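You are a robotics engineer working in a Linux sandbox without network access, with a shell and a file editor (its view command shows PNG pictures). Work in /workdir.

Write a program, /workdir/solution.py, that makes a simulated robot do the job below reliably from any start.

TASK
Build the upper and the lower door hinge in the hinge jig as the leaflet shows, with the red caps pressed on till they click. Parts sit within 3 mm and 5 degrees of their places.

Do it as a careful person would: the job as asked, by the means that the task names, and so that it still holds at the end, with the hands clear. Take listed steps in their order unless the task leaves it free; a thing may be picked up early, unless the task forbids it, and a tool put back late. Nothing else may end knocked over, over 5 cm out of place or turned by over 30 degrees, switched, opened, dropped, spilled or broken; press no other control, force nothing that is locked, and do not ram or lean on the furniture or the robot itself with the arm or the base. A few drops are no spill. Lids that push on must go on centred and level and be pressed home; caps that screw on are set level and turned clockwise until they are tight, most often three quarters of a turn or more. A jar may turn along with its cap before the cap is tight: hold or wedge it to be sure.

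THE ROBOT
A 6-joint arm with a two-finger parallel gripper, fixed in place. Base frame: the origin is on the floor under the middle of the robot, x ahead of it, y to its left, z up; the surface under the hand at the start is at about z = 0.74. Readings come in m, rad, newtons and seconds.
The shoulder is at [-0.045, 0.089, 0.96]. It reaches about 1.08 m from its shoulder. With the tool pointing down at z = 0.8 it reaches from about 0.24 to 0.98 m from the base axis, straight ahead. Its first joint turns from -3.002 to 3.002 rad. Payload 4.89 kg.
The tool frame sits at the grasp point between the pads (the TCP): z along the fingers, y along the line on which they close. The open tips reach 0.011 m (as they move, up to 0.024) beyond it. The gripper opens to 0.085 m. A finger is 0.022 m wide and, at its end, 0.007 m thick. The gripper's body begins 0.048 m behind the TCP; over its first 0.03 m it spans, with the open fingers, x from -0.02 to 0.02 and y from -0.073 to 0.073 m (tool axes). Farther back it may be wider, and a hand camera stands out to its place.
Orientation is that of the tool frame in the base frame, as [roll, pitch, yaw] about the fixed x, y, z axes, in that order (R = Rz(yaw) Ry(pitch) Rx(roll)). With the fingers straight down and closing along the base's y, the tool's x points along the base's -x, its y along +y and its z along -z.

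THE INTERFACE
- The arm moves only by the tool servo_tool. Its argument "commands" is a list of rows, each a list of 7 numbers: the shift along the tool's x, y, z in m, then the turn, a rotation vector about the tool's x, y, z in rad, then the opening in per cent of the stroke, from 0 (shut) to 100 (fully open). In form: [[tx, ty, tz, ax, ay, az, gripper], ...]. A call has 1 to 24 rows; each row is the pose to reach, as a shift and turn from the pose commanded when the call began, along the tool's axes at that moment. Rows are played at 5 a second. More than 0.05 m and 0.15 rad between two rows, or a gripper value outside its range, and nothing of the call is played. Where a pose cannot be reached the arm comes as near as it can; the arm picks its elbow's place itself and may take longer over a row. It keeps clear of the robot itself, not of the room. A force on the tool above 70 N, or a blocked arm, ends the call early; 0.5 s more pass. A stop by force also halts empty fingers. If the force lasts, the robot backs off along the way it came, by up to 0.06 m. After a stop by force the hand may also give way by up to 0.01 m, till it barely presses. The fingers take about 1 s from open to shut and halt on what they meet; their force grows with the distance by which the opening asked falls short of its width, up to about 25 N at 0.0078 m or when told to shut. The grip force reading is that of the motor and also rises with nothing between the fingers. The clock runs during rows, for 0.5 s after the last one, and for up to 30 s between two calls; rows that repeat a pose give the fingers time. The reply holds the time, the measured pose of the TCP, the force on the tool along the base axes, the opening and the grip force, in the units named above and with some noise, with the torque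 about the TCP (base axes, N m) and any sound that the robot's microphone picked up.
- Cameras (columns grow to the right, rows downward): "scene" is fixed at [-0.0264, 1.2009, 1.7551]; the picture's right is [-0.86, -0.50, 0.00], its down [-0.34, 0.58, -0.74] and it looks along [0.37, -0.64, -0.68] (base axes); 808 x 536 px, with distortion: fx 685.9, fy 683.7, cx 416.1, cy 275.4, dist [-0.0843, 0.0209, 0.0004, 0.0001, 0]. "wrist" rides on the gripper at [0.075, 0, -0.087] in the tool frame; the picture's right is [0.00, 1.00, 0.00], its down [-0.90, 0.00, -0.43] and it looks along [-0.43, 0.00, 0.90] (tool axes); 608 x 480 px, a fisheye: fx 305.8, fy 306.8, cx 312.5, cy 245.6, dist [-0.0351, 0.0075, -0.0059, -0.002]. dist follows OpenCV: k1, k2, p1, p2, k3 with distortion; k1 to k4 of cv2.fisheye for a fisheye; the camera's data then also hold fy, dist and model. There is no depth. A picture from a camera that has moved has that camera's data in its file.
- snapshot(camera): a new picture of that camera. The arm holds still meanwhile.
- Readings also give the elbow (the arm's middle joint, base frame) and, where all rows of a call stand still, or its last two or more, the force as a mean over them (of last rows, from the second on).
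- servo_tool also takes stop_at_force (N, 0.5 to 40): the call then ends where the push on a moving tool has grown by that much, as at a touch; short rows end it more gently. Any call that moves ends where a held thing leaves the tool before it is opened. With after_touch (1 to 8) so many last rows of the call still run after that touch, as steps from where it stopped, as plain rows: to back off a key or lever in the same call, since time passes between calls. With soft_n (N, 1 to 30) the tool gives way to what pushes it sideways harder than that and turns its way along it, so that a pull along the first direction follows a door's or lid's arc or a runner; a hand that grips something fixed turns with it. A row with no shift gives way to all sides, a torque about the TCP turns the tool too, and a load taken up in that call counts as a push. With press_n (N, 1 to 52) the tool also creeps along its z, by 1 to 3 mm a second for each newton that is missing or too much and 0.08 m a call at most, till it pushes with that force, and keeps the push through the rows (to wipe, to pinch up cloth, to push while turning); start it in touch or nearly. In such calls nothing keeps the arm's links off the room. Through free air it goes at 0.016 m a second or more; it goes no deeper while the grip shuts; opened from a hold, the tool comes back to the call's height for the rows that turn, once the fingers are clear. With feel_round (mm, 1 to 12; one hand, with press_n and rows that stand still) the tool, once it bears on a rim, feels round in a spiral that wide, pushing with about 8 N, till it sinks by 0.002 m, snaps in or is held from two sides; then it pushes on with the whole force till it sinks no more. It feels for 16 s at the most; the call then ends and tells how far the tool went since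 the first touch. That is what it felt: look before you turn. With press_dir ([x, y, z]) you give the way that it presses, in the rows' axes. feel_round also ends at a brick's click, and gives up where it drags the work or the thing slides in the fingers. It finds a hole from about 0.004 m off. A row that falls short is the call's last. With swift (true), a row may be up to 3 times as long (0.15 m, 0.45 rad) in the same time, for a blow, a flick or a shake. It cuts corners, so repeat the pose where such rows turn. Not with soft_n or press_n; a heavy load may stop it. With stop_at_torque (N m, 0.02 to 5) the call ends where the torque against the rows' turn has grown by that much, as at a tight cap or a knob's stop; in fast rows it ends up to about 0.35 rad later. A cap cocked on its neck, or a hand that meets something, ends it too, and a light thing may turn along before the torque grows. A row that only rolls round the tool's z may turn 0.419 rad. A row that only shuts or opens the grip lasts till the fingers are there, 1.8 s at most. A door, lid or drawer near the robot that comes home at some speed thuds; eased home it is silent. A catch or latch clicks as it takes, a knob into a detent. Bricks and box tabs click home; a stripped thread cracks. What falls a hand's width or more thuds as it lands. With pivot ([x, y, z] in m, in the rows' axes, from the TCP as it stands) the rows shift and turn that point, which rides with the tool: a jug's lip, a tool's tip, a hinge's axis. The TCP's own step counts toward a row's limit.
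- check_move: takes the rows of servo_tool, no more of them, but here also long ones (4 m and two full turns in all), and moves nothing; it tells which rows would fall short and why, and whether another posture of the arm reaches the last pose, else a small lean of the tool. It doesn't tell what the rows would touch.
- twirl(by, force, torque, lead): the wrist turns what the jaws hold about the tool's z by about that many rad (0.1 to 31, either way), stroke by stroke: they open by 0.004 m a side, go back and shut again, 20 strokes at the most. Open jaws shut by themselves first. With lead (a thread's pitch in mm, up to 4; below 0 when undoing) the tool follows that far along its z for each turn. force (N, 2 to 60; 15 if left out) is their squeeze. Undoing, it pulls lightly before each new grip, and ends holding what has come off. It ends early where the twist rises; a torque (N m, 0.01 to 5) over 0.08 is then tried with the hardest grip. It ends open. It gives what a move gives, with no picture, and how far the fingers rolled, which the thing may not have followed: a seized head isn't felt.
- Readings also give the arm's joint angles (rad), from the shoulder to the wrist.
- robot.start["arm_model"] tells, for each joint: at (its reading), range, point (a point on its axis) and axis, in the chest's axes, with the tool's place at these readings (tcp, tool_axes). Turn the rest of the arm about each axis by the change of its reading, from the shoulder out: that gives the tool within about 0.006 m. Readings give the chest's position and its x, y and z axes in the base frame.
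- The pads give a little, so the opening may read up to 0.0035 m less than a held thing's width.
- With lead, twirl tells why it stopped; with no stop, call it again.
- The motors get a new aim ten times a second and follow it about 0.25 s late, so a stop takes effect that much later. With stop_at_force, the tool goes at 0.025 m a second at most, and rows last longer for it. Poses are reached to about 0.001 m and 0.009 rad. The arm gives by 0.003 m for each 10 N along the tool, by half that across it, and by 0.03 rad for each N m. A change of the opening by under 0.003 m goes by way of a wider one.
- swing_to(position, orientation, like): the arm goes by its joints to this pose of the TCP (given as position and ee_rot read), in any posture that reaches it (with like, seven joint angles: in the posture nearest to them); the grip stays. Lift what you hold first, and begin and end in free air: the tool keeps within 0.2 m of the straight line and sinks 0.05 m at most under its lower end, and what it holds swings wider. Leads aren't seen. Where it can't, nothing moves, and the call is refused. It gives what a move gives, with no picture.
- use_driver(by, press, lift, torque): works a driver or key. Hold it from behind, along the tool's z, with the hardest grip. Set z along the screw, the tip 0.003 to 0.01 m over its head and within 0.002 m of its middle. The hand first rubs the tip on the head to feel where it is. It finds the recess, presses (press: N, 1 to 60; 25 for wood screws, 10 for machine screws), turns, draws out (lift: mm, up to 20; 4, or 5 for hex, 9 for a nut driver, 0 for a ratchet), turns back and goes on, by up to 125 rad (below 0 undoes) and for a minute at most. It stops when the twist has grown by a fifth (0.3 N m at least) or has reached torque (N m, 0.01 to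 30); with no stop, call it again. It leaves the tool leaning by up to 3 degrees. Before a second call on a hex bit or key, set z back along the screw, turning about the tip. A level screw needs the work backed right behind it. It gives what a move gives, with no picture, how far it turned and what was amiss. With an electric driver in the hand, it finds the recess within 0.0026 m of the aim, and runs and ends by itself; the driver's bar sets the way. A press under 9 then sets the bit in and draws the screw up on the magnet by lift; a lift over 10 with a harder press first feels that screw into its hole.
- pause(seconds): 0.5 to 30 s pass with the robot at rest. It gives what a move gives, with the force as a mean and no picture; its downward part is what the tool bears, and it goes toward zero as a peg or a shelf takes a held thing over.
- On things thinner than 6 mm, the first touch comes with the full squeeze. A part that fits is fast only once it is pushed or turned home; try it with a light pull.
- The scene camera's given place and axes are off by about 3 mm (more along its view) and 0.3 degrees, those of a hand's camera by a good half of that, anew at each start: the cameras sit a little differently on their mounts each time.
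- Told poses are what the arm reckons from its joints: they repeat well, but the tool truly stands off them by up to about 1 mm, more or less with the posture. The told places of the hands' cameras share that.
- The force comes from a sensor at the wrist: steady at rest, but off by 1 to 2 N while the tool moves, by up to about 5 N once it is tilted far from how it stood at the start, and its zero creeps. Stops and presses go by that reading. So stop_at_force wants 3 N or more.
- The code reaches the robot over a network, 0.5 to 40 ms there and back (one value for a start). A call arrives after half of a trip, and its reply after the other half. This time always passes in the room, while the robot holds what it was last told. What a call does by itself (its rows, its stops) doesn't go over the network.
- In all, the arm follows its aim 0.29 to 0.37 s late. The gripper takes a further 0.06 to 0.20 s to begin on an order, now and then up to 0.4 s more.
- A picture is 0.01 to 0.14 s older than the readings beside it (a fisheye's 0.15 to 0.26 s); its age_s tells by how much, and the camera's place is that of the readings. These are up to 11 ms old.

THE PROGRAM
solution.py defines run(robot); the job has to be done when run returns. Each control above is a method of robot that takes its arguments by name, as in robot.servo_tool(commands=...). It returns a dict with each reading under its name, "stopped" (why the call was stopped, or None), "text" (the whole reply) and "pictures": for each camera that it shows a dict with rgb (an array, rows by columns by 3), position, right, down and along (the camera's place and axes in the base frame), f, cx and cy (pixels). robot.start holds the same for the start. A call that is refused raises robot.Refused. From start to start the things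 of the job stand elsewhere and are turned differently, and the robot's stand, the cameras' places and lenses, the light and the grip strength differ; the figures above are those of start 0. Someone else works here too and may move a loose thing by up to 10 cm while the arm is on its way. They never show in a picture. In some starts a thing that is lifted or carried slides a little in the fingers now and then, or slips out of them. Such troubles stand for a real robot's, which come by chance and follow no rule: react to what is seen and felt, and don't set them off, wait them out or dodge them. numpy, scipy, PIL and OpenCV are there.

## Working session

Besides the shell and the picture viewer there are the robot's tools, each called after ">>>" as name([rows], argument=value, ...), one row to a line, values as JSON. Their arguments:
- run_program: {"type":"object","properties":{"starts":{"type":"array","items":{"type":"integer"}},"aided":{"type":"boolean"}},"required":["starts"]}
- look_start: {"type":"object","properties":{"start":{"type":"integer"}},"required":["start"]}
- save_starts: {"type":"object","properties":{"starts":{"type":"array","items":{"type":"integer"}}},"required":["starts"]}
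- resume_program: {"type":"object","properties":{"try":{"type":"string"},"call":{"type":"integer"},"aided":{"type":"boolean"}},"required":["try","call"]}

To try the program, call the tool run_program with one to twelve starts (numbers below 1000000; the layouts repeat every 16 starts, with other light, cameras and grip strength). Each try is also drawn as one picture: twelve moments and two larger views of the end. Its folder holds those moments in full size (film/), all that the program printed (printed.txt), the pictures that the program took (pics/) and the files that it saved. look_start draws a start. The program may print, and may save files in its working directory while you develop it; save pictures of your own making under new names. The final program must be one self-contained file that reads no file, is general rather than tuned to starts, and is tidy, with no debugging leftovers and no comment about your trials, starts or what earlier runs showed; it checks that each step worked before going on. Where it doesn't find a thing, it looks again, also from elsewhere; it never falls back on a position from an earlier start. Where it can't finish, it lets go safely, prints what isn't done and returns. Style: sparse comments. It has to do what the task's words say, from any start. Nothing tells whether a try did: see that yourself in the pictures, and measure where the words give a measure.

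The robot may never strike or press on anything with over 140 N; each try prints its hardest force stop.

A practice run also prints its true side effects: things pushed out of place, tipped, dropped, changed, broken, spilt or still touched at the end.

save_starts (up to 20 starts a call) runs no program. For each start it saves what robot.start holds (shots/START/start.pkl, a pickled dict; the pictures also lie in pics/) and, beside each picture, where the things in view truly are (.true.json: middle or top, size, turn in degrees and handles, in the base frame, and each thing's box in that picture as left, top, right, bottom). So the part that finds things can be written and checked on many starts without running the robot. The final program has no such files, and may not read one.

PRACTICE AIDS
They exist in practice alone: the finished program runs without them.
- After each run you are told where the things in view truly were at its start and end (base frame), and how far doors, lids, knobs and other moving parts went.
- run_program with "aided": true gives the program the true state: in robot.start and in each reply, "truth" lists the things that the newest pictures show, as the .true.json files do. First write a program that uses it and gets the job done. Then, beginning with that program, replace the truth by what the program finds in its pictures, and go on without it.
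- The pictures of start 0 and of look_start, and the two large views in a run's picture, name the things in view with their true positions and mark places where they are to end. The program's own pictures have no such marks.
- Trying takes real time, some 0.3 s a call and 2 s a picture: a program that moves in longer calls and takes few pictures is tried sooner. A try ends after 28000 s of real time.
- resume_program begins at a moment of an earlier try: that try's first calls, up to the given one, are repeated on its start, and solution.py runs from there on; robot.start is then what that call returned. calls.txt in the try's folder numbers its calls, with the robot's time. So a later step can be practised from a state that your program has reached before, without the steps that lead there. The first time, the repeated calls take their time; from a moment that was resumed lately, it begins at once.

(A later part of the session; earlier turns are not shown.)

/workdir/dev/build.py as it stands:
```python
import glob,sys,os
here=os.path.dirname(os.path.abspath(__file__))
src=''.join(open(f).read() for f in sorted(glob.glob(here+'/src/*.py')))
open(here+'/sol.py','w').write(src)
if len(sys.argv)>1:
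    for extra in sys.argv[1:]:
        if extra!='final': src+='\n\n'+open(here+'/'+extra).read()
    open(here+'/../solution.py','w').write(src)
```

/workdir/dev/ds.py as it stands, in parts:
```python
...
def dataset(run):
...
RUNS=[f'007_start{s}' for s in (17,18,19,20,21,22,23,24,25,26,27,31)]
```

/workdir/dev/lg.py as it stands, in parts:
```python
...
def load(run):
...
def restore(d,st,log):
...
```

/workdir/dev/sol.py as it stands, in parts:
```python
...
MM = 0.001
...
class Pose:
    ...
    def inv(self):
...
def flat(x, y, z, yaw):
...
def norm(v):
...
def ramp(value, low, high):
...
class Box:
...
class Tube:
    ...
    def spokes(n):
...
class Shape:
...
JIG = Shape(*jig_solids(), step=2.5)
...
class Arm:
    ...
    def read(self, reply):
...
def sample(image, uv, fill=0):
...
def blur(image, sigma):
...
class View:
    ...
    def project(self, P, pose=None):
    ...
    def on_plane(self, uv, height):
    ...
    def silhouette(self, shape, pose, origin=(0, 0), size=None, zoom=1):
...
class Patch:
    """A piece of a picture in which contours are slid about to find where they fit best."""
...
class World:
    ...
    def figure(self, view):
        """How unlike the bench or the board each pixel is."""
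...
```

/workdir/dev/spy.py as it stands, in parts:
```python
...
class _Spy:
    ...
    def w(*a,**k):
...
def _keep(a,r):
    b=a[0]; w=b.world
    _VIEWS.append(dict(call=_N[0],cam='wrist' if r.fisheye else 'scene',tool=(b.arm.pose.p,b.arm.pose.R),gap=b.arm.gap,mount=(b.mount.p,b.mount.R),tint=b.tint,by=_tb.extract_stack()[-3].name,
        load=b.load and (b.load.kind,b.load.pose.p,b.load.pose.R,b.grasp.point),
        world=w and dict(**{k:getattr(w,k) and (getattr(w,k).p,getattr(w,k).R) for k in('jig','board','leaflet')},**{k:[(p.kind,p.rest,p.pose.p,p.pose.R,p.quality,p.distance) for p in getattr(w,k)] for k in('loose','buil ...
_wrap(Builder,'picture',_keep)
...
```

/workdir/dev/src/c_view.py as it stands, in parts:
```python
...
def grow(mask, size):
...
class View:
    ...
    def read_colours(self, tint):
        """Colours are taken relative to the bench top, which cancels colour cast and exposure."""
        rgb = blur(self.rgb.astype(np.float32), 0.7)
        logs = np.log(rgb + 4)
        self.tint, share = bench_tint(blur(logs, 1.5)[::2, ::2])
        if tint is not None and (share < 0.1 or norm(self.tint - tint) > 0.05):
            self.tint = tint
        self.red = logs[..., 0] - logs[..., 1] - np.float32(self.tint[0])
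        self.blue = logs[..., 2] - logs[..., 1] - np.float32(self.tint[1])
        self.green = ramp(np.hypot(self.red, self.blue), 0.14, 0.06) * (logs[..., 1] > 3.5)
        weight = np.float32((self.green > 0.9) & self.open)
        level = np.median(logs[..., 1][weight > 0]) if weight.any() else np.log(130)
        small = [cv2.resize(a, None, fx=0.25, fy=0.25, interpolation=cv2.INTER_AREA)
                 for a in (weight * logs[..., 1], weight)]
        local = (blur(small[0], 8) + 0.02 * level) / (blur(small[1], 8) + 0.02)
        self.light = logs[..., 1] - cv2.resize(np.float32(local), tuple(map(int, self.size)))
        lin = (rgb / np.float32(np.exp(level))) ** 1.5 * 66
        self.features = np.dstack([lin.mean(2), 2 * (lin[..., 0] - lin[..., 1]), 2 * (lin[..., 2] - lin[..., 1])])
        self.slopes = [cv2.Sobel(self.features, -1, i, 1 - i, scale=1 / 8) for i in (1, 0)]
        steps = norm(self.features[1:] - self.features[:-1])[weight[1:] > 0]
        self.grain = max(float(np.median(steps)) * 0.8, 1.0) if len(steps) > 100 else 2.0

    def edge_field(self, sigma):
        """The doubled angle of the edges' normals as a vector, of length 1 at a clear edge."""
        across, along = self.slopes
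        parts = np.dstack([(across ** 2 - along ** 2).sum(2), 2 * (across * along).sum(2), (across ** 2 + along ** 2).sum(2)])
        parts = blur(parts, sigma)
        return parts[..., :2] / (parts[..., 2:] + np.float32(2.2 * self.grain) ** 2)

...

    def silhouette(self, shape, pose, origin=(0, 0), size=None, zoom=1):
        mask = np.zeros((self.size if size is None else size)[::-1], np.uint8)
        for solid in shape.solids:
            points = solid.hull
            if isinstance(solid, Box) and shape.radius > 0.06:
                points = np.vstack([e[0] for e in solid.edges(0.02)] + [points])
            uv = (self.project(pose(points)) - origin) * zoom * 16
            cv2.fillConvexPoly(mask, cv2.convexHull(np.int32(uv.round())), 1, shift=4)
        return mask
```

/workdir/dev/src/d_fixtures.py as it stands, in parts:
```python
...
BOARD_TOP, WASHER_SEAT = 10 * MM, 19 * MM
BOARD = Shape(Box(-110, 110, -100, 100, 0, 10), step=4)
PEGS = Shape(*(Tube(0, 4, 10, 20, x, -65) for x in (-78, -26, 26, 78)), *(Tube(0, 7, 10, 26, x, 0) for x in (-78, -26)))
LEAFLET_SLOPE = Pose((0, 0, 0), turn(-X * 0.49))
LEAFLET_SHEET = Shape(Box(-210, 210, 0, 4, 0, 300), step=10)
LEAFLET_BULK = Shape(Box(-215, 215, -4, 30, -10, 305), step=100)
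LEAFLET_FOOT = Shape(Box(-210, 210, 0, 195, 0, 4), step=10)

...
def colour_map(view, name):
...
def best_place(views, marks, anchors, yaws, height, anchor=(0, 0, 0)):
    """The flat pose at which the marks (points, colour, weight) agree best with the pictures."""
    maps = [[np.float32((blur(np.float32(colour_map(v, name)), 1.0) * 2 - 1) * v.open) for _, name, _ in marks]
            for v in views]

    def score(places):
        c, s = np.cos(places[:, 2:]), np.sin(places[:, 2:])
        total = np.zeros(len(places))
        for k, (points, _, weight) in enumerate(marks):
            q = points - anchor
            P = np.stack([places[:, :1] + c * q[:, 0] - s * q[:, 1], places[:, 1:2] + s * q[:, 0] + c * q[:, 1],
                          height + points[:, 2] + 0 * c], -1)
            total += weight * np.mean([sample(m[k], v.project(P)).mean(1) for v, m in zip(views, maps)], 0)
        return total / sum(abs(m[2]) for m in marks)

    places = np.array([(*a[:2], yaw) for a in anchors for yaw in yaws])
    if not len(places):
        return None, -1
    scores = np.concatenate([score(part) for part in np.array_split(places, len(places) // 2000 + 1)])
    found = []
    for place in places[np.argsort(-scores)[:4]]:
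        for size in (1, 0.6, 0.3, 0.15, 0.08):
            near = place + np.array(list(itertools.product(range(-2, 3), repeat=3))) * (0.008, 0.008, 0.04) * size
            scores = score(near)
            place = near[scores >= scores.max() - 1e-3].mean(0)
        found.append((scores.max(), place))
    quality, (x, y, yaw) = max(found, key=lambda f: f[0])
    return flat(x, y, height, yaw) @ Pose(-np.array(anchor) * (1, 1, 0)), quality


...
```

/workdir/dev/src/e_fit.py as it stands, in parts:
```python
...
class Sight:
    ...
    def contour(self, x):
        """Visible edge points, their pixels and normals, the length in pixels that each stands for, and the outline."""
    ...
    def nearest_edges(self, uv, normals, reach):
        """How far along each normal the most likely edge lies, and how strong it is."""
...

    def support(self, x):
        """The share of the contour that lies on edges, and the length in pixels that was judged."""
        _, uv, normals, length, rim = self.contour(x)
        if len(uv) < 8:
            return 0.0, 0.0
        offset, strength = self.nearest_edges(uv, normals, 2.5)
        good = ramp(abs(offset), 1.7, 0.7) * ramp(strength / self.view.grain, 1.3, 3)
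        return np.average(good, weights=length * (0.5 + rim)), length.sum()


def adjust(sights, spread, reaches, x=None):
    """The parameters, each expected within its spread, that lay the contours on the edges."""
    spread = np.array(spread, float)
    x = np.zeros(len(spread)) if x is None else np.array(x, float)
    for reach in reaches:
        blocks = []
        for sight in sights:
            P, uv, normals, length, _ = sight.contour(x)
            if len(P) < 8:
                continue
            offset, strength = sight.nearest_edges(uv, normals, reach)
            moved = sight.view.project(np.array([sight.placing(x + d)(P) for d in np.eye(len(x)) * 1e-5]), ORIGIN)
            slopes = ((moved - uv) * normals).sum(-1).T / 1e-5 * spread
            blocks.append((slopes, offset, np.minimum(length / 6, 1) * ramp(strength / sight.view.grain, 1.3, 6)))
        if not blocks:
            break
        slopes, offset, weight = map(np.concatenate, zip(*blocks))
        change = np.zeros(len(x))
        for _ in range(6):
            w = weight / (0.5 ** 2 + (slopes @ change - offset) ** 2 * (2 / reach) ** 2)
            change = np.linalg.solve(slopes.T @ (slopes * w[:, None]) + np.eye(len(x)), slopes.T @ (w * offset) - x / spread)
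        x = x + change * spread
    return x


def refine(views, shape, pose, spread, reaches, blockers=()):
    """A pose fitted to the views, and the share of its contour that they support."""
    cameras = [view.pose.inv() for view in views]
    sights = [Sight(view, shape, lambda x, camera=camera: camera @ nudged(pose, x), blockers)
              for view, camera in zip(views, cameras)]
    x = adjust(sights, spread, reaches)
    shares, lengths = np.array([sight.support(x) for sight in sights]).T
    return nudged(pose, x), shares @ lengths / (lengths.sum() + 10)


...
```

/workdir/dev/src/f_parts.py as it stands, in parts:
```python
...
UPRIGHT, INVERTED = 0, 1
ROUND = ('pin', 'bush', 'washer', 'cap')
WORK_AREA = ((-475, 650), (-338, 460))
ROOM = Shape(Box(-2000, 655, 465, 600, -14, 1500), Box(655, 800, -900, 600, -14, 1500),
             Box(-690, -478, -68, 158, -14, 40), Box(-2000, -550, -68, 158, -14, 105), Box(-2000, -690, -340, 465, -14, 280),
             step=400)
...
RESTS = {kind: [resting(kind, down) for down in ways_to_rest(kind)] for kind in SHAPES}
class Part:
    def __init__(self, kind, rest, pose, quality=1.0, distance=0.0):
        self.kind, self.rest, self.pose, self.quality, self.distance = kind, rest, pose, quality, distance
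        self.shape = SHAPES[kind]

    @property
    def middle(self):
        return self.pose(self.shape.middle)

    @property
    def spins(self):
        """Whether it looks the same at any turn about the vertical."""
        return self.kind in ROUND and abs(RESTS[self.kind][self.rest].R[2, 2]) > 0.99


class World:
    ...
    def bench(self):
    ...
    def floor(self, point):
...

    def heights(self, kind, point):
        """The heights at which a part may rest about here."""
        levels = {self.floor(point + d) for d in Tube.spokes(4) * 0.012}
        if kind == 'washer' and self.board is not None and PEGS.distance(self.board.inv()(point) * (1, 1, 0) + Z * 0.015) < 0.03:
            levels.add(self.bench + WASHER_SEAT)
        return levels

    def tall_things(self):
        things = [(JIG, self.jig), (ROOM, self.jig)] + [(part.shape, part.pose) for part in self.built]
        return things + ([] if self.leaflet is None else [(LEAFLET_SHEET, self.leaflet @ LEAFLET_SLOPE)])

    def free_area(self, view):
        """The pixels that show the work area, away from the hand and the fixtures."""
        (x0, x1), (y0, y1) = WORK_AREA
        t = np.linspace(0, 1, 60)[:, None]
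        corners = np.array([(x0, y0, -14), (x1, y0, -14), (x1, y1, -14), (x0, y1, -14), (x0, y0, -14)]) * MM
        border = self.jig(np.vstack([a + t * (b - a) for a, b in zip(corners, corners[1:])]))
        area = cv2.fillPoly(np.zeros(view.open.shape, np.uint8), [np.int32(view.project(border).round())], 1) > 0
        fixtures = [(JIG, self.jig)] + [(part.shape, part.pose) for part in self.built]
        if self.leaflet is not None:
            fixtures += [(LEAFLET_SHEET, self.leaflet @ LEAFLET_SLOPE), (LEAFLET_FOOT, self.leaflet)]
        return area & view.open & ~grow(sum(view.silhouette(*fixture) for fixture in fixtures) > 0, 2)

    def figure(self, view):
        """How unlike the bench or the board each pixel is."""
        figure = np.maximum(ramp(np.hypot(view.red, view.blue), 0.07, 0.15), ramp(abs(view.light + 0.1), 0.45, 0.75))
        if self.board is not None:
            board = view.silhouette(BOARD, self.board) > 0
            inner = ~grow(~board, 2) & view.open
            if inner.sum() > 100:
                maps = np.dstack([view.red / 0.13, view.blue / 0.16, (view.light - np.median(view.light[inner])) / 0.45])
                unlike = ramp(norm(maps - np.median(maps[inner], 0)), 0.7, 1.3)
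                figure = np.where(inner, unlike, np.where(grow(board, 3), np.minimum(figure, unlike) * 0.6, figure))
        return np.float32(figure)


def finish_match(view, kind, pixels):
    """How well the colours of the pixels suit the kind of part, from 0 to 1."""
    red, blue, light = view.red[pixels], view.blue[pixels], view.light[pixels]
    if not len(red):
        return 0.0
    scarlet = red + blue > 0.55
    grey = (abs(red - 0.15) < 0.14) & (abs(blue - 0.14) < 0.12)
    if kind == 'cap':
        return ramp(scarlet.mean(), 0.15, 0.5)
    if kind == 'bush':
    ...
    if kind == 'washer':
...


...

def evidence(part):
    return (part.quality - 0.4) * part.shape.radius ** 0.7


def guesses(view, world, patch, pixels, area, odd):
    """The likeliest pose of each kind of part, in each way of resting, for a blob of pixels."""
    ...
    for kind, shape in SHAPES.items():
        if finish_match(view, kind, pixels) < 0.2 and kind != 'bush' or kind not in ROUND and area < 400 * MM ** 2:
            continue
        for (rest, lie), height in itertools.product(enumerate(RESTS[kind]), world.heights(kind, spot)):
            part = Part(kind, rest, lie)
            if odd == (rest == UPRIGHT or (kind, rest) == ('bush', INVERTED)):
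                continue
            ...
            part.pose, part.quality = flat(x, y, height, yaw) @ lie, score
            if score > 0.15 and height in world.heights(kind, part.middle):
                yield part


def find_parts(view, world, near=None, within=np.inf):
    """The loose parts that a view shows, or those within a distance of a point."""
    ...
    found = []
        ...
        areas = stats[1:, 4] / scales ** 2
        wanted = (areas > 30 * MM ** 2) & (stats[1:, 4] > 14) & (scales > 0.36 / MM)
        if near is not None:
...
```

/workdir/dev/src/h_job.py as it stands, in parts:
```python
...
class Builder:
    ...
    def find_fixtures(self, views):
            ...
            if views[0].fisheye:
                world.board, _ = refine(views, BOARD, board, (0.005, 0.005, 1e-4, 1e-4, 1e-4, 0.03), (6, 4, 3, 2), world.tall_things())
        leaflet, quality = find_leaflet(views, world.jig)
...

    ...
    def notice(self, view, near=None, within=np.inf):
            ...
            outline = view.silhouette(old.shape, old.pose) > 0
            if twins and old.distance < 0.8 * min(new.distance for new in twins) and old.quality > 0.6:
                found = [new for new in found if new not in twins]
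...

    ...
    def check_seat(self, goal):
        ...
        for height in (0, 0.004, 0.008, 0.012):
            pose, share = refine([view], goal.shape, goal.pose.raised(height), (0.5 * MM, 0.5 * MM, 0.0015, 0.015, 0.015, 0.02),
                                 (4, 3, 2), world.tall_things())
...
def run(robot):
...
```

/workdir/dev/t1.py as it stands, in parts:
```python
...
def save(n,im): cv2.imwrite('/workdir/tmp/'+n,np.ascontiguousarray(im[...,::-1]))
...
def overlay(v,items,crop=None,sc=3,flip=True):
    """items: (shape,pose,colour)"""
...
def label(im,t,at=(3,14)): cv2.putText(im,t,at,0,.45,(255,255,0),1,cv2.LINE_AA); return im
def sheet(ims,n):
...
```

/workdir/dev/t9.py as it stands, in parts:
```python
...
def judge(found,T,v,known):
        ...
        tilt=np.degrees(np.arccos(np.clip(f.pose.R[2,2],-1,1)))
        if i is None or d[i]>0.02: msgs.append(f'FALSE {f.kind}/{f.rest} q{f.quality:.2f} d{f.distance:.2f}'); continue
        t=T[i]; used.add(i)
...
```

View /workdir/tmp/a.png

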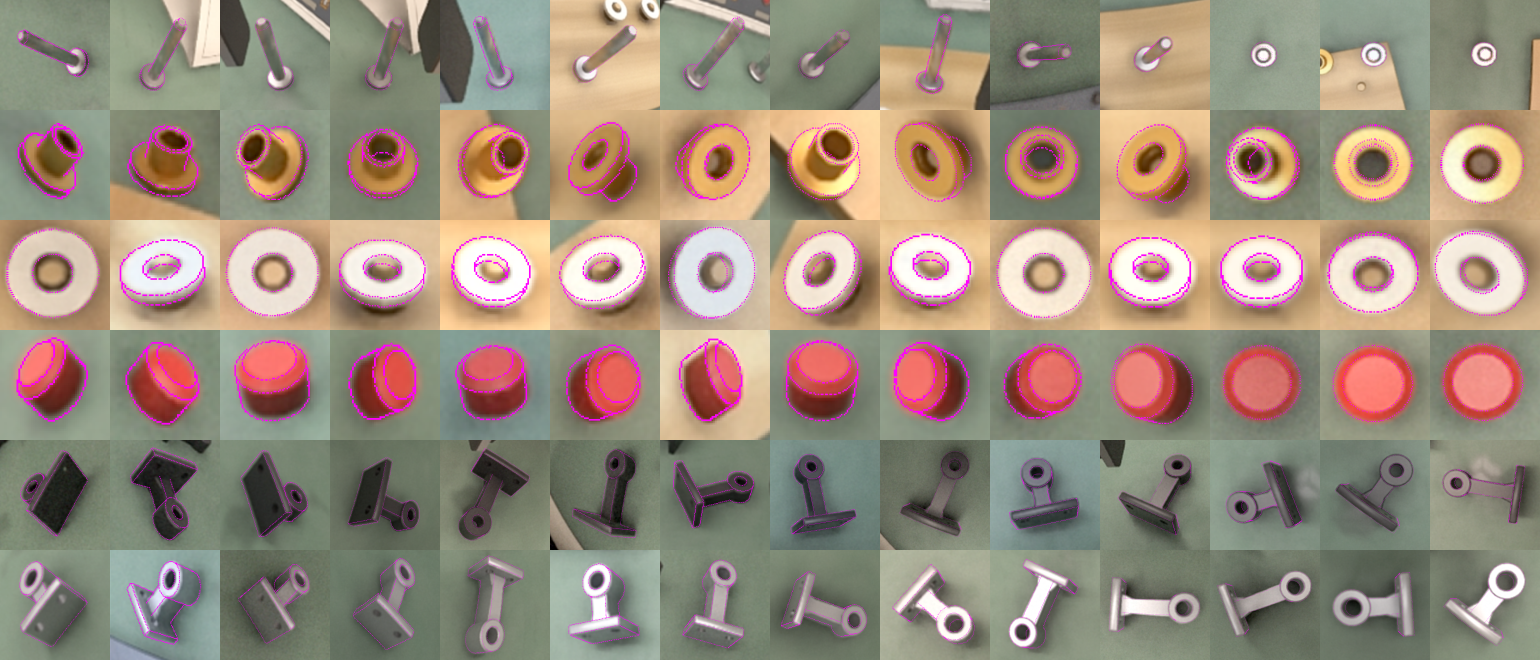

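```bash
cd /workdir/dev; python - <<'E'
import pickle,numpy as np
rows=pickle.load(open('/workdir/tmp/colours.pkl','rb'))
for k in ('pin','bush','washer','cap','bracket','leaf'):
    A=np.array([[np.percentile(r[4][0],70),np.percentile(r[4][1],30),np.percentile(r[4][2],15),np.percentile(r[4][2],85)] for r in rows if r[2]==k])
    print(k,A.min(0).round(2),A.max(0).round(2))
E
python - <<'E'
s=open('src/f_parts.py').read()
old=s[s.index("def finish_match("):s.index("def evidence(")]
new='''# The ranges of a part's redness, blueness, shadows and highlights, as logarithms relative to the bench.
FINISHES = {'pin': ((0.1, 0.36), (-0.16, 0.18), (-0.7, 0.2), (-0.2, 0.9)),
            'bush': ((0.27, 0.68), (-1.0, -0.17), (-1.3, 0.1), (-0.3, 0.9)),
            'washer': ((0.08, 0.3), (-0.03, 0.2), (-0.2, 0.6), (0.35, 0.9)),
            'cap': ((0.9, 1.5), (-0.28, 0.15), (-1.9, -0.3), (-0.8, 0.1)),
            'bracket': ((0.08, 0.25), (-0.03, 0.18), (-2.2, -0.6), (-1.1, 0.05)),
            'leaf': ((0.08, 0.22), (0.02, 0.2), (-0.8, 0.2), (0.2, 0.95))}


def finish_match(view, kind, pixels, slack=1.0):
    """How well the colours of the pixels suit the kind of part, from 0 to 1."""
    if not view.red[pixels].size:
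        return 0.0
    values = np.r_[np.percentile(view.red[pixels], 70), np.percentile(view.blue[pixels], 30), np.percentile(view.light[pixels], (15, 85))]
    low, high = np.array(FINISHES[kind.split()[-1]]).T
    return 1 - ramp(norm((values - np.clip(values, low, high)) / (0.15, 0.15, 0.4, 0.2)), 0, slack)


def colour_support(view, part):
    inside = cv2.erode(view.silhouette(part.shape, part.pose), np.ones((2, 2))) > 0
    return finish_match(view, part.kind, inside & view.open)


def settle_on_edges(views, world, part):
    """The part fitted to the edges; its quality then tells how well edges and colours bear it out."""
    tilt = 0.002 if part.rest == UPRIGHT or part.spins else 0.05
    spread = (0.004, 0.004, 0.4 * MM, tilt, tilt, 1e-4 if part.spins else 0.1)
    distance = min(norm(view.pose.p - part.middle) for view in views)
    reaches = np.maximum(np.array([3, 2, 1.4, 1]) * views[0].focal[0] * MM / distance, 2)
    pose, share, seen = refine(views, part.shape, part.pose, spread, reaches, world.tall_things()[2:])
    part = Part(part.kind, part.rest, pose, doubt=distance / max(seen, 0.1) ** 2)
    part.quality = share * (0.5 + 0.5 * max(colour_support(view, part) for view in views)) * min(1, 0.6 + seen / 2)
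    return part


'''
s=s.replace(old,new)
s=s.replace("quality=1.0, distance=0.0):\n        self.kind, self.rest, self.pose, self.quality, self.distance = kind, rest, pose, quality, distance","quality=1.0, doubt=0.0):\n        self.kind, self.rest, self.pose, self.quality, self.doubt = kind, rest, pose, quality, doubt")
s=s.replace("if finish_match(view, kind, pixels) < 0.2 and kind != 'bush' or","if not finish_match(view, kind, pixels, 2.0) or")
s=s.replace("(scales > 0.36 / MM)","(scales > 0.62 / MM)")
open('src/f_parts.py','w').write(s)
s=open('src/e_fit.py').read()
old=s[s.index("    def support(self, x):"):s.index("def adjust(")]
new='''    def support(self, x):
        """The share of the visible contour that lies on edges, and its length in pixels."""
        _, uv, normals, length, rim = self.contour(x)
        if len(uv) < 8:
            return 0.0, 0.0
        offset, strength = self.nearest_edges(uv, normals, 2.5)
        good = ramp(abs(offset), 1.7, 0.7) * ramp(strength / self.view.grain, 1.3, 3)
        return np.average(good, weights=length * (0.5 + rim)), length.sum()

    def visible(self, x):
        return len(self.contour(x)[0]) / len(self.shape.contour(self.placing(x).inv().p)[0])


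'''
s=s.replace(old,new)
s=s.replace('''"""A pose fitted to the views, and the share of its contour that they support."""''','''"""A pose fitted to the views, the share of its visible contour that they support, and the share that is visible."""''')
s=s.replace("shares @ lengths / (lengths.sum() + 10)\n","shares @ lengths / (lengths.sum() + 10), max(sight.visible(x) for sight in sights)\n")
open('src/e_fit.py','w').write(s)
s=open('src/d_fixtures.py').read()
s=s.replace('''    maps = [[np.float32((blur(np.float32(colour_map(v, name)), 1.0) * 2 - 1) * v.open) for _, name, _ in marks]
            for v in views]
''','''    maps = [[np.float32(np.dstack([blur(np.float32(colour_map(v, name)), 1.0) * 2 - 1, v.open]) * v.open[..., None])
             for _, name, _ in marks] for v in views]
''')
s=s.replace('''            total += weight * np.mean([sample(m[k], v.project(P)).mean(1) for v, m in zip(views, maps)], 0)
''','''            votes, seen = sum(sample(m[k], v.project(P)).mean(1) for v, m in zip(views, maps)).T
            total += weight * votes / np.maximum(seen, 1)
''')
open('src/d_fixtures.py','w').write(s)
s=open('src/h_job.py').read()
s=s.replace("world.board, _ = refine(","world.board, _, _ = refine(").replace("pose, share = refine([view], goal.shape","pose, share, _ = refine([view], goal.shape")
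s=s.replace("old.distance < 0.8 * min(new.distance for new in twins)","old.doubt < 0.8 * min(new.doubt for new in twins)")
open('src/h_job.py','w').write(s)
s=open('spy.py').read().replace('p.distance','p.doubt'); open('spy.py','w').write(s)
E
python build.py
cat > t15.py <<'E'
from ds import *
import time
from multiprocessing import Pool
class B(Builder):
    def __init__(s): pass
def one(run):
    D=dataset(run); d,log,views,start=load(run)
    b=B(); w=b.world=D[4][2]; V=[x[1] for x in D[4:10]]; t=time.time()
    b.find_fixtures(V); o=f'{run[9:]} {time.time()-t:.0f}s'
    TT={x['name']:x for n,k,r in log for x in r.get('truth',[])}
    tb=TT['peg board']; o+=f" board {((w.board.p[:2]-tb['centre'][:2])*1e3).round(1)} {np.degrees(w.board.yaw)-tb['yaw']:.1f}"
    if 'leaflet' in TT: tl=TT['leaflet']; o+=f" leaflet {(w.leaflet.inv()(tl['centre'])*1e3).round(0)[:2]} {np.degrees(w.leaflet.yaw)-tl['yaw']:.1f}"
    print(o,flush=True)
if __name__=='__main__':
    with Pool(2) as P: P.map(one,RUNS,1)
E
OMP_NUM_THREADS=1 python t15.py
```

```text
pin [ 0.1  -0.17 -0.6  -0.14] [0.38 0.14 0.12 0.8 ]
bush [ 0.23 -0.92 -1.31 -0.33] [ 0.61 -0.09 -0.02  0.95]
washer [ 0.13 -0.04 -0.13  0.37] [0.26 0.13 0.36 0.78]
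cap [ 1.03 -0.24 -1.79 -0.6 ] [ 1.42  0.02 -0.73 -0.  ]
bracket [ 0.11 -0.02 -2.06 -0.8 ] [ 0.22  0.15 -0.67  0.01]
leaf [ 0.11  0.05 -0.69  0.22] [0.18 0.18 0.02 0.89]
18 1s board [-0.8 -0.1] 0.0 leaflet [ 1. 94.] -1.0
17 1s board [-1.   0.5] 0.0 leaflet [-5. 94.] -0.0
19 1s board [-0.2  0.2] -0.6 leaflet [ 0. 94.] -0.3
20 1s board [ 0.4 -0.3] -0.6 leaflet [ 2. 94.] -0.5
21 1s board [-0.7 -1. ] 0.3 leaflet [-0. 96.] -0.1
22 1s board [0.5 0.1] -0.3 leaflet [-2. 94.] -0.2
23 1s board [ 0.1 -0.2] -0.1 leaflet [ 2. 94.] -0.3
24 1s board [-0.  -0.8] -0.1 leaflet [-6. 93.] -0.1
26 1s board [-0.2  0.2] -0.3 leaflet [-3. 93.] -0.4
25 1s board [-1.3  0. ] 0.2 leaflet [ 1. 95.] -0.7
27 1s board [-0.6  0.2] -0.0 leaflet [ 3. 94.] -0.5
31 1s board [-0.9 -0.1] 0.0 leaflet [ 3. 94.] -1.1
```

```bash
cd /workdir/dev; python - <<'E'
s=open('src/d_fixtures.py').read()
s=s.replace("LEAFLET_SHEET = Shape(Box(-210, 210, 0, 4, 0, 300), step=10)","LEAFLET_SHEET = Shape(Box(-217, 217, -2, 6, -5, 305), step=10)")
s=s.replace("LEAFLET_FOOT = Shape(Box(-210, 210, 0, 195, 0, 4), step=10)","LEAFLET_FOOT = Shape(Box(-217, 217, -4, 200, 0, 4), step=10)")
open('src/d_fixtures.py','w').write(s)
s=open('src/f_parts.py').read()
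s=s.replace("'bush': ((0.27, 0.68), (-1.0, -0.17)","'bush': ((0.24, 0.66), (-1.0, -0.1)")
open('src/f_parts.py','w').write(s)
E
python build.py
cat > t16.py <<'E'
from ds import *
import time
from multiprocessing import Pool
cv2.setNumThreads(1)
def one(run):
    D=dataset(run); w=D[10][2]; res=[]
    for n,(c,v,_,T) in enumerate(D):
        if n<4 or MODE=='s' and n>9 or MODE=='o' and n<10: continue
        near=v.on_plane(v.project(v.pose.p-Z*.1),.75)[0] if n>9 else None
        t=time.process_time(); F=find_parts(v,w,near,.14 if n>9 else np.inf); t=time.process_time()-t
        known=w.free_area(v); used=set()
        for p in T:
            m=v.silhouette(p.shape,p.pose)>0; d=norm(p.middle-v.pose.p)
            tw=[f for f in F if norm((f.middle-p.middle)[:2])<.022]; f=min(tw,key=lambda f:(f.kind!=p.kind,norm(f.middle-p.middle)),default=None); used.add(id(f))
            full=m.any() and known[m].mean()>.95 and not(m[[0,-1]].any() or m[:,[0,-1]].any())
            if not f and (not full or d>.45 or near is not None and norm((p.middle-near)[:2])>.12): continue
            ok=f and f.kind==p.kind and f.rest==p.rest and norm(f.middle-p.middle)<.007
            res.append(dict(run=run[9:],c=c,over=n>9,what='ok' if ok else 'wrong' if f else 'miss',true=f'{p.kind}/{p.rest}',got=f and f'{f.kind}/{f.rest}',q=f and f.quality,doubt=f.doubt if f else d,err=f and f.middle-p.middle,
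               im=None if ok else overlay(v,[(p.shape,p.pose,(0,255,255))]*(not f)+([(f.shape,f.pose,(255,0,255))] if f else []),max(30,int(306*p.shape.radius/d)+12),2)))
        for f in F:
            if id(f) not in used: res.append(dict(run=run[9:],c=c,over=n>9,what='ghost',true='',got=f'{f.kind}/{f.rest}',q=f.quality,doubt=f.doubt,im=overlay(v,[(f.shape,f.pose,(255,0,255))],max(30,int(306*f.shape.radius/norm(f.middle-v.pose.p))+12),2)))
        res.append(dict(what='time',t=t,over=n>9))
    return res
MODE=sys.argv[1]
if __name__=='__main__':
    with Pool(2) as P: R=sum(P.map(one,RUNS,1),[])
    for over in (False,True):
        S=[r for r in R if r['over']==over]
        if S: print('over' if over else 'survey',{k:sum(r['what']==k for r in S) for k in('ok','wrong','miss','ghost')},'time',np.percentile([r['t'] for r in S if 't' in r],(50,90,100)).round(1),'q ok',np.percentile([r['q'] for r in S if r['what']=='ok'],(0,2,10,50)).round(2))
    bad=[r for r in R if r.get('im') is not None]; bad.sort(key=lambda r:(r['what'],r['doubt']))
    sh=lambda k:(k or '-').replace('short ','s').replace('long ','l').replace('bracket','br')
    bad=[r for r in bad if r['doubt']<.5]; print(len(bad))
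    save('a.png',sheet([label(label(label(cv2.resize(r['im'],(130,130),interpolation=cv2.INTER_AREA),f"{r['run']}:{r['c']} {r['what']}"),f"{sh(r['true'])}>{sh(r['got'])}",(2,110)),f"q{r['q'] or 0:.2f} d{r['doubt']:.2f}",(2,125)) for r in bad[:96]],12))
E
time OMP_NUM_THREADS=1 python t16.py a
```

```text
survey {'ok': 305, 'wrong': 101, 'miss': 13, 'ghost': 58} time [ 6.1 14.1 25.6] q ok [0.54 0.58 0.64 0.8 ]
over {'ok': 280, 'wrong': 81, 'miss': 5, 'ghost': 41} time [ 1.6  6.7 24.2] q ok [0.51 0.57 0.64 0.77]
266
real	8m18.327s
user	15m31.078s
sys	0m0.545s
```

View /workdir/tmp/a.png

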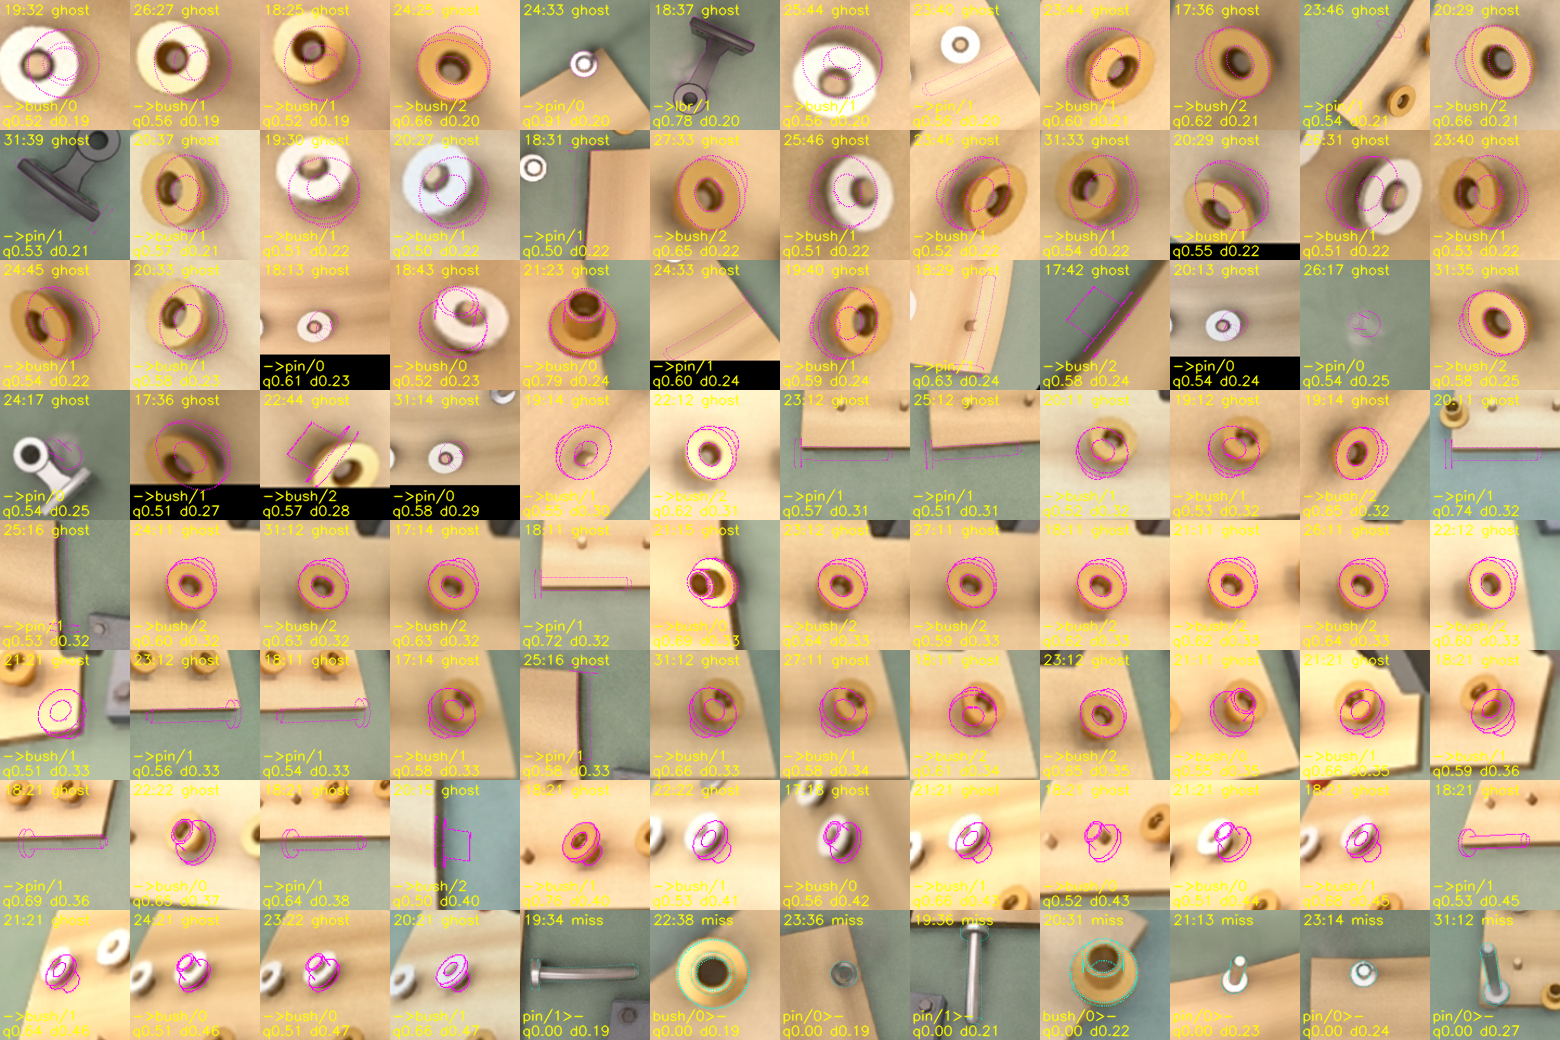

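```bash
cd /workdir/dev; cat > t17.py <<'E'
from ds import *
import cProfile,pstats
def get(run,c):
    d,log,views,start=load('007_start'+run if len(run)<3 else run); v,w=restore(d,[s for s in views if s['call']==c][0],log)
    if len(run)<3: w=restore(d,views[-1],log)[1]
    return v,w,[p for p in map(true_part,log[c-1][2].get('truth',[])) if p]
if __name__=='__main__':
    ims=[]
    for a in sys.argv[1:]:
        r,c=a.split(':'); v,w,T=get(r,int(c)); f=w.figure(v)*w.free_area(v)
        ims+=[v.rgb[::-1,::-1],np.dstack([f*255]*3).astype(np.uint8)[::-1,::-1]]
    save('a.png',sheet([cv2.resize(i[60:,44:-44],None,fx=.8,fy=.8,interpolation=cv2.INTER_AREA) for i in ims],4))
    cProfile.run('find_parts(v,w)','/tmp/p'); pstats.Stats('/tmp/p').sort_stats('cumtime').print_stats(16)
E
python t17.py 19:34 22:38 23:36 21:13 18:11 20:31 2>&1 | grep -E 'sol.py|matchT|seconds' | cut -c1-130
```

```text
         612596 function calls (610205 primitive calls) in 3.222 seconds
        1    0.007    0.007    3.221    3.221 /workdir/dev/sol.py:894(find_parts)
       65    0.012    0.000    2.424    0.037 /workdir/dev/sol.py:866(guesses)
      797    0.086    0.000    2.269    0.003 /workdir/dev/sol.py:696(slide)
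      797    1.290    0.002    1.290    0.002 {matchTemplate}
     1049    0.064    0.000    0.685    0.001 /workdir/dev/sol.py:165(contour)
       36    0.001    0.000    0.409    0.011 /workdir/dev/sol.py:850(settle_on_edges)
       36    0.001    0.000    0.362    0.010 /workdir/dev/sol.py:676(refine)
       14    0.016    0.001    0.331    0.024 /workdir/dev/sol.py:689(__init__)
     1265    0.021    0.000    0.291    0.000 /workdir/dev/sol.py:160(hides)
       14    0.059    0.004    0.290    0.021 /workdir/dev/sol.py:451(edge_field)
```

View /workdir/tmp/a.png

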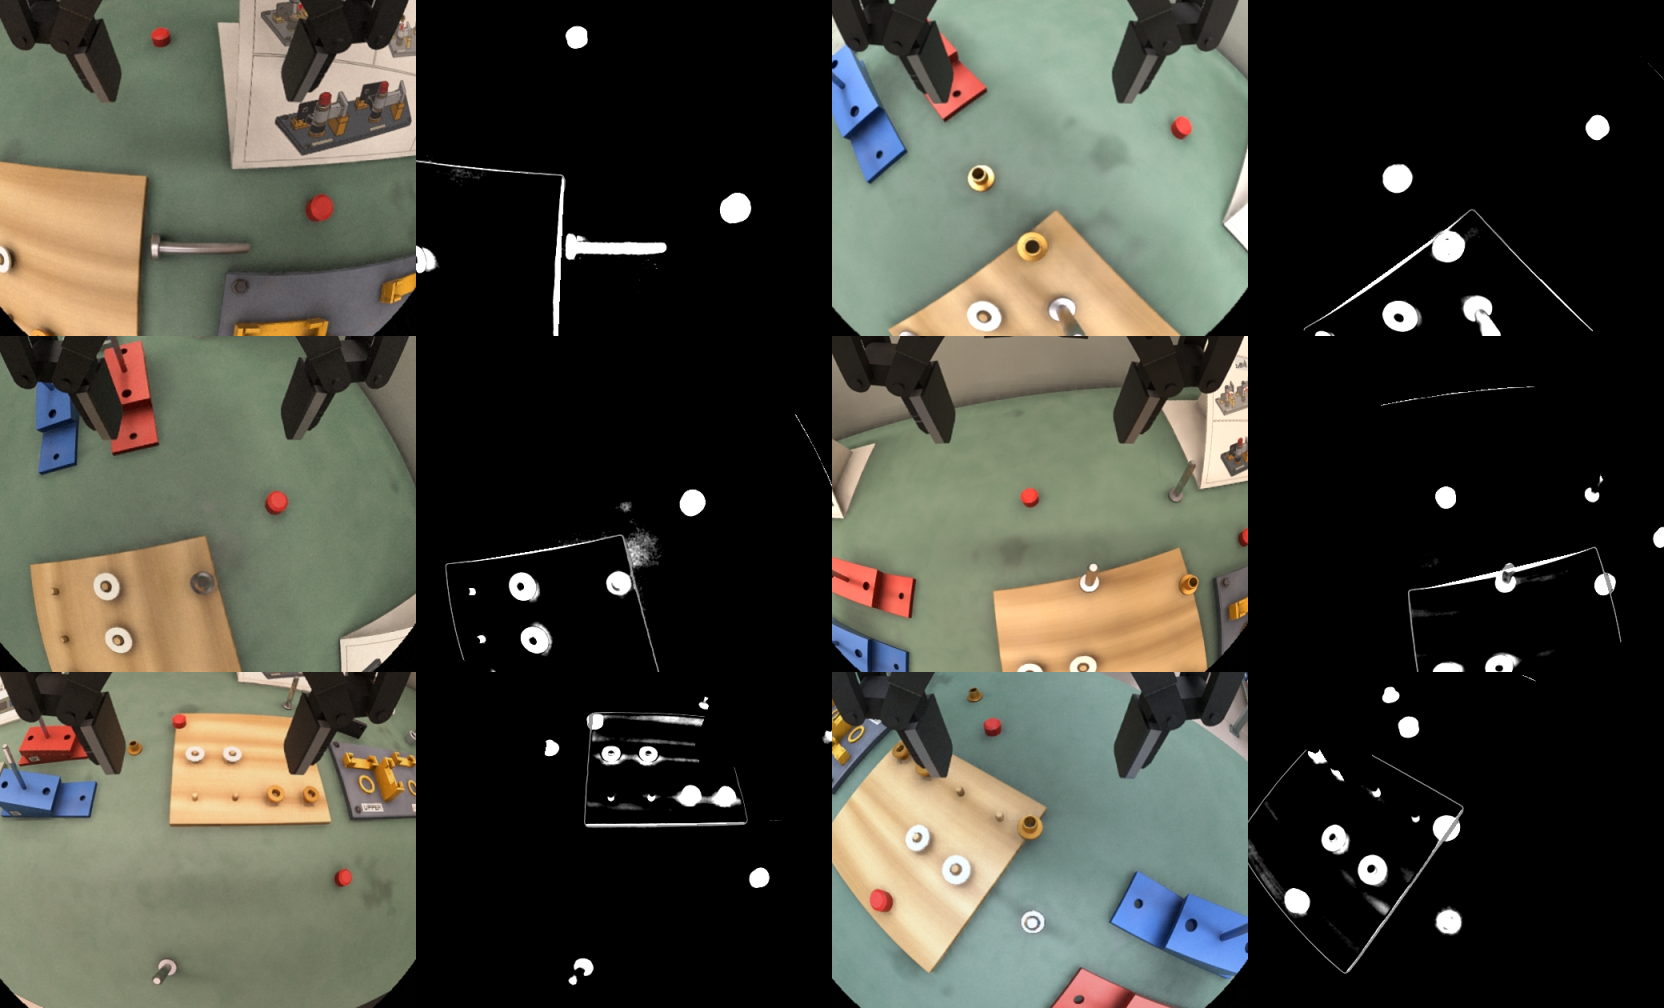

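```bash
cd /workdir/dev; python - <<'E'
s=open('src/c_view.py').read()
s=s.replace('''    def silhouette(self, shape''','''    def rectangle(self, pose, xs, ys, z):
        """The pixels that show a level rectangle (mm)."""
        corners = np.array([(xs[i], ys[j], z) for i, j in ((0, 0), (1, 0), (1, 1), (0, 1), (0, 0))]) * MM
        border = self.project(pose(np.vstack([np.linspace(a, b, 60) for a, b in zip(corners, corners[1:])])))
        return cv2.fillPoly(np.zeros(self.open.shape, np.uint8), [np.int32(border.round())], 1) > 0

    def silhouette(self, shape''')
s=s.replace('''    def edge_field(self, sigma):
        """The doubled angle of the edges' normals as a vector, of length 1 at a clear edge."""
        across, along = self.slopes
        parts = np.dstack([(across ** 2 - along ** 2).sum(2), 2 * (across * along).sum(2), (across ** 2 + along ** 2).sum(2)])
        parts = blur(parts, sigma)
        return''','''    @functools.cached_property
    def tensor(self):
        across, along = (cv2.Sobel(self.features, -1, i, 1 - i, scale=1 / 8) for i in (1, 0))
        return np.dstack([(across ** 2 - along ** 2).sum(2), 2 * (across * along).sum(2), (across ** 2 + along ** 2).sum(2)])

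    def edge_field(self, sigma):
        """The doubled angle of the edges' normals as a vector, of length 1 at a clear edge."""
        parts = blur(self.tensor, sigma)
        return''')
s=s.replace("        self.slopes = [cv2.Sobel(self.features, -1, i, 1 - i, scale=1 / 8) for i in (1, 0)]\n","")
open('src/c_view.py','w').write(s)

s=open('src/d_fixtures.py').read()
s=s.replace('''PEGS = Shape(*(Tube(0, 4, 10, 20, x, -65) for x in (-78, -26, 26, 78)), *(Tube(0, 7, 10, 26, x, 0) for x in (-78, -26)))
''','''BUSH_PEGS, WASHER_PEGS = [(x, -65) for x in (-78, -26, 26, 78)], [(-78, 0), (-26, 0)]
PEGS = Shape(*(Tube(0, 4, 10, 20, *peg) for peg in BUSH_PEGS), *(Tube(0, 7, 10, 26, *peg) for peg in WASHER_PEGS))
''')
open('src/d_fixtures.py','w').write(s)

s=open('src/f_parts.py').read()
old=s[s.index("    def heights(self"):s.index("    def tall_things")]
s=s.replace(old,'''    def heights(self, point):
        """The heights at which a part may rest about here."""
        return {self.floor(point + d) for d in Tube.spokes(4) * 0.008}

    def peg_seats(self):
        """The parts that the board's pegs may hold."""
        seats = [('bush', INVERTED, peg, BOARD_TOP) for peg in BUSH_PEGS] + [('washer', UPRIGHT, peg, WASHER_SEAT) for peg in WASHER_PEGS]
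        return [Part(kind, rest, self.board @ flat(x * MM, y * MM, height, 0) @ RESTS[kind][rest])
                for kind, rest, (x, y), height in seats if self.board is not None]

''')
old=s[s.index("        (x0, x1), (y0, y1) = WORK_AREA"):s.index("        fixtures = [(JIG, self.jig)] +")]
s=s.replace(old,"        area = view.rectangle(self.jig, *WORK_AREA, -14)\n")
old=s[s.index("            board = view.silhouette(BOARD, self.board) > 0"):s.index("        return np.float32(figure)")]
s=s.replace(old,'''            top, foot = (view.rectangle(self.board, (-110, 110), (-100, 100), z) for z in (10, 0))
            inner = ~grow(~top, 2) & view.open
            if inner.sum() > 100:
                maps = np.dstack([view.red / 0.13, view.blue / 0.16, view.light / 0.45])
                off = maps - np.median(maps[inner], 0)
                rim = np.minimum(figure, ramp(norm(off[..., :2]), 1, 1.6))
                figure = np.where(inner, ramp(norm(off), 0.7, 1.3), np.where(grow(top | foot, 3), rim, figure))
''')
s=s.replace("world.heights(kind, spot)","world.heights(spot)").replace("world.heights(kind, part.middle)","world.heights(part.middle)")
old=s[s.index("def find_parts("):]
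s=s.replace(old,'''def collide(a, b):
    return min(p.shape.distance(p.pose.inv()(q.pose(q.shape.points[::3]))).min() for p, q in ((a, b), (b, a))) < -1.5 * MM


def find_parts(view, world, near=None, within=np.inf):
    """The loose parts that a view shows, or those within a distance of a point."""
    known, figure = world.free_area(view), world.figure(view)
    left = cv2.morphologyEx(np.uint8((figure > 0.5) & known), cv2.MORPH_CLOSE, np.ones((2, 2)))
    left = cv2.morphologyEx(left, cv2.MORPH_OPEN, cv2.getStructuringElement(cv2.MORPH_ELLIPSE, (5, 5)))
    found = []

    def fitted(part):
        part = settle_on_edges([view], world, part)
        inside = (view.silhouette(part.shape, part.pose) > 0) & known
        part.quality *= ramp(left[inside].sum() / max(inside.sum(), 1), -0.1, 0.35) * (not any(collide(part, other) for other in found))
        return part

    def accept(part):
        found.append(part)
        inside = view.silhouette(part.shape, part.pose) > 0
        left[grow(inside, 3)], known[inside] = 0, False

    def wanted(spots, sizes):
        return (norm(spots - view.pose.p) < SIGHT) & (near is None or norm((spots - near)[..., :2]) < within + sizes)

    for part in [fitted(seat) for seat in world.peg_seats() if wanted(seat.middle, 0.01)]:
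        if part.quality > 0.55 and min(norm(part.middle - seat.middle) for seat in world.peg_seats()) < 0.004:
            accept(part)
    while True:
        _, labels, stats, centres = cv2.connectedComponentsWithStats(left)
        spots = view.on_plane(np.nan_to_num(centres), world.bench + 0.015)
        scales = view.focal[0] / norm(spots - view.pose.p)
        areas = stats[:, 4] / scales ** 2
        areas = areas * (np.arange(len(areas)) > 0) * wanted(spots, np.sqrt(areas) / 2)
        k = np.argmax(areas)
        if areas[k] < 70 * MM ** 2:
            return found
        pixels = np.nonzero(labels == k)
        radius = min(max(stats[k, 2:4]) / 2 + 0.06 * scales[k], 260)
        patch = Patch(view, centres[k], radius, min(1, 800 / scales[k]), figure, np.float32(known))
        options = []
        for odd in (False, True):
            likely = sorted(guesses(view, world, patch, pixels, areas[k], odd), key=lambda part: -part.quality)
            options += [fitted(part) for part in likely[:4]]
            best = max(options, key=evidence, default=None)
            covered = grow(view.silhouette(best.shape, best.pose), 3)[pixels].mean() if best else 0
            if areas[k] < 180 * MM ** 2 or best and best.quality > 0.62 and covered > 0.6:
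                break
        if best and best.quality > 0.5 and covered:
            accept(best)
        else:
            left[pixels] = 0
''')
s=s.replace("WORK_AREA = ((-475, 650), (-338, 460))\n","WORK_AREA = ((-475, 650), (-338, 460))\nSIGHT = 0.48\n")
s=s.replace('''    return (part.quality - 0.4) * part.shape.radius ** 0.7''','''    return (part.quality - 0.4 - 0.05 * part.odd) * part.shape.radius ** 0.7''')
s=s.replace('''    @property
    def spins(self):''','''    @property
    def odd(self):
        """Whether it has fallen over."""
        return self.rest != UPRIGHT and (self.kind, self.rest) != ('bush', INVERTED)

    @property
    def spins(self):''')
s=s.replace("            if odd == (rest == UPRIGHT or (kind, rest) == ('bush', INVERTED)):","            if part.odd != odd:")
s=s.replace("share * (0.5 + 0.5 * max(colour_support","share * (0.35 + 0.65 * max(colour_support")
open('src/f_parts.py','w').write(s)
s=open('t16.py').read()
s=s.replace("    bad=[r for r in R","""    import collections
    pickle.dump(R,open('/workdir/tmp/R.pkl','wb'))
    print(collections.Counter((r['over'],r['true'],r['got']) for r in R if r['what'] in('wrong','miss','ghost')).most_common(24))
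    bad=[r for r in R""",1).replace("bad[:96]","bad[:72]").replace("r['doubt']<.5]","r['doubt']<.4]")
open('t16.py','w').write(s)
E
python build.py; time OMP_NUM_THREADS=1 python t16.py a
```

```text
survey {'ok': 388, 'wrong': 27, 'miss': 1, 'ghost': 4} time [1.6 4.4 7.1] q ok [0.53 0.55 0.6  0.77]
over {'ok': 348, 'wrong': 15, 'miss': 2, 'ghost': 10} time [0.5 2.  3.7] q ok [0.5  0.55 0.62 0.76]
[((True, '', 'bush/1'), 6), ((False, 'bush/1', 'bush/0'), 5), ((False, 'long leaf/0', 'short leaf/0'), 3), ((False, 'bush/1', 'bush/2'), 3), ((False, 'pin/0', 'pin/0'), 3), ((True, '', 'bush/0'), 2), ((False, '', 'bush/0'), 2), ((False, 'cap/0', 'cap/1'), 2), ((False, 'short bracket/0', 'long bracket/0'), 2), ((True, 'pin/1', None), 2), ((True, 'long leaf/0', 'long leaf/1'), 2), ((False, 'bush/0', 'bush/0'), 2), ((False, 'cap/0', 'cap/2'), 2), ((True, 'short leaf/0', 'short leaf/1'), 2), ((True, 'bush/1', 'bush/2'), 2), ((False, '', 'pin/0'), 2), ((True, 'pin/0', 'pin/0'), 2), ((True, 'short bracket/0', 'long bracket/0'), 2), ((True, 'washer/0', 'washer/0'), 1), ((False, 'bush/0', 'pin/0'), 1), ((True, 'bush/0', 'bush/1'), 1), ((True, '', 'pin/1'), 1), ((False, 'pin/1', None), 1), ((True, 'cap/0', 'cap/2'), 1)]
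36
real	2m19.574s
user	4m33.043s
sys	0m0.844s
```

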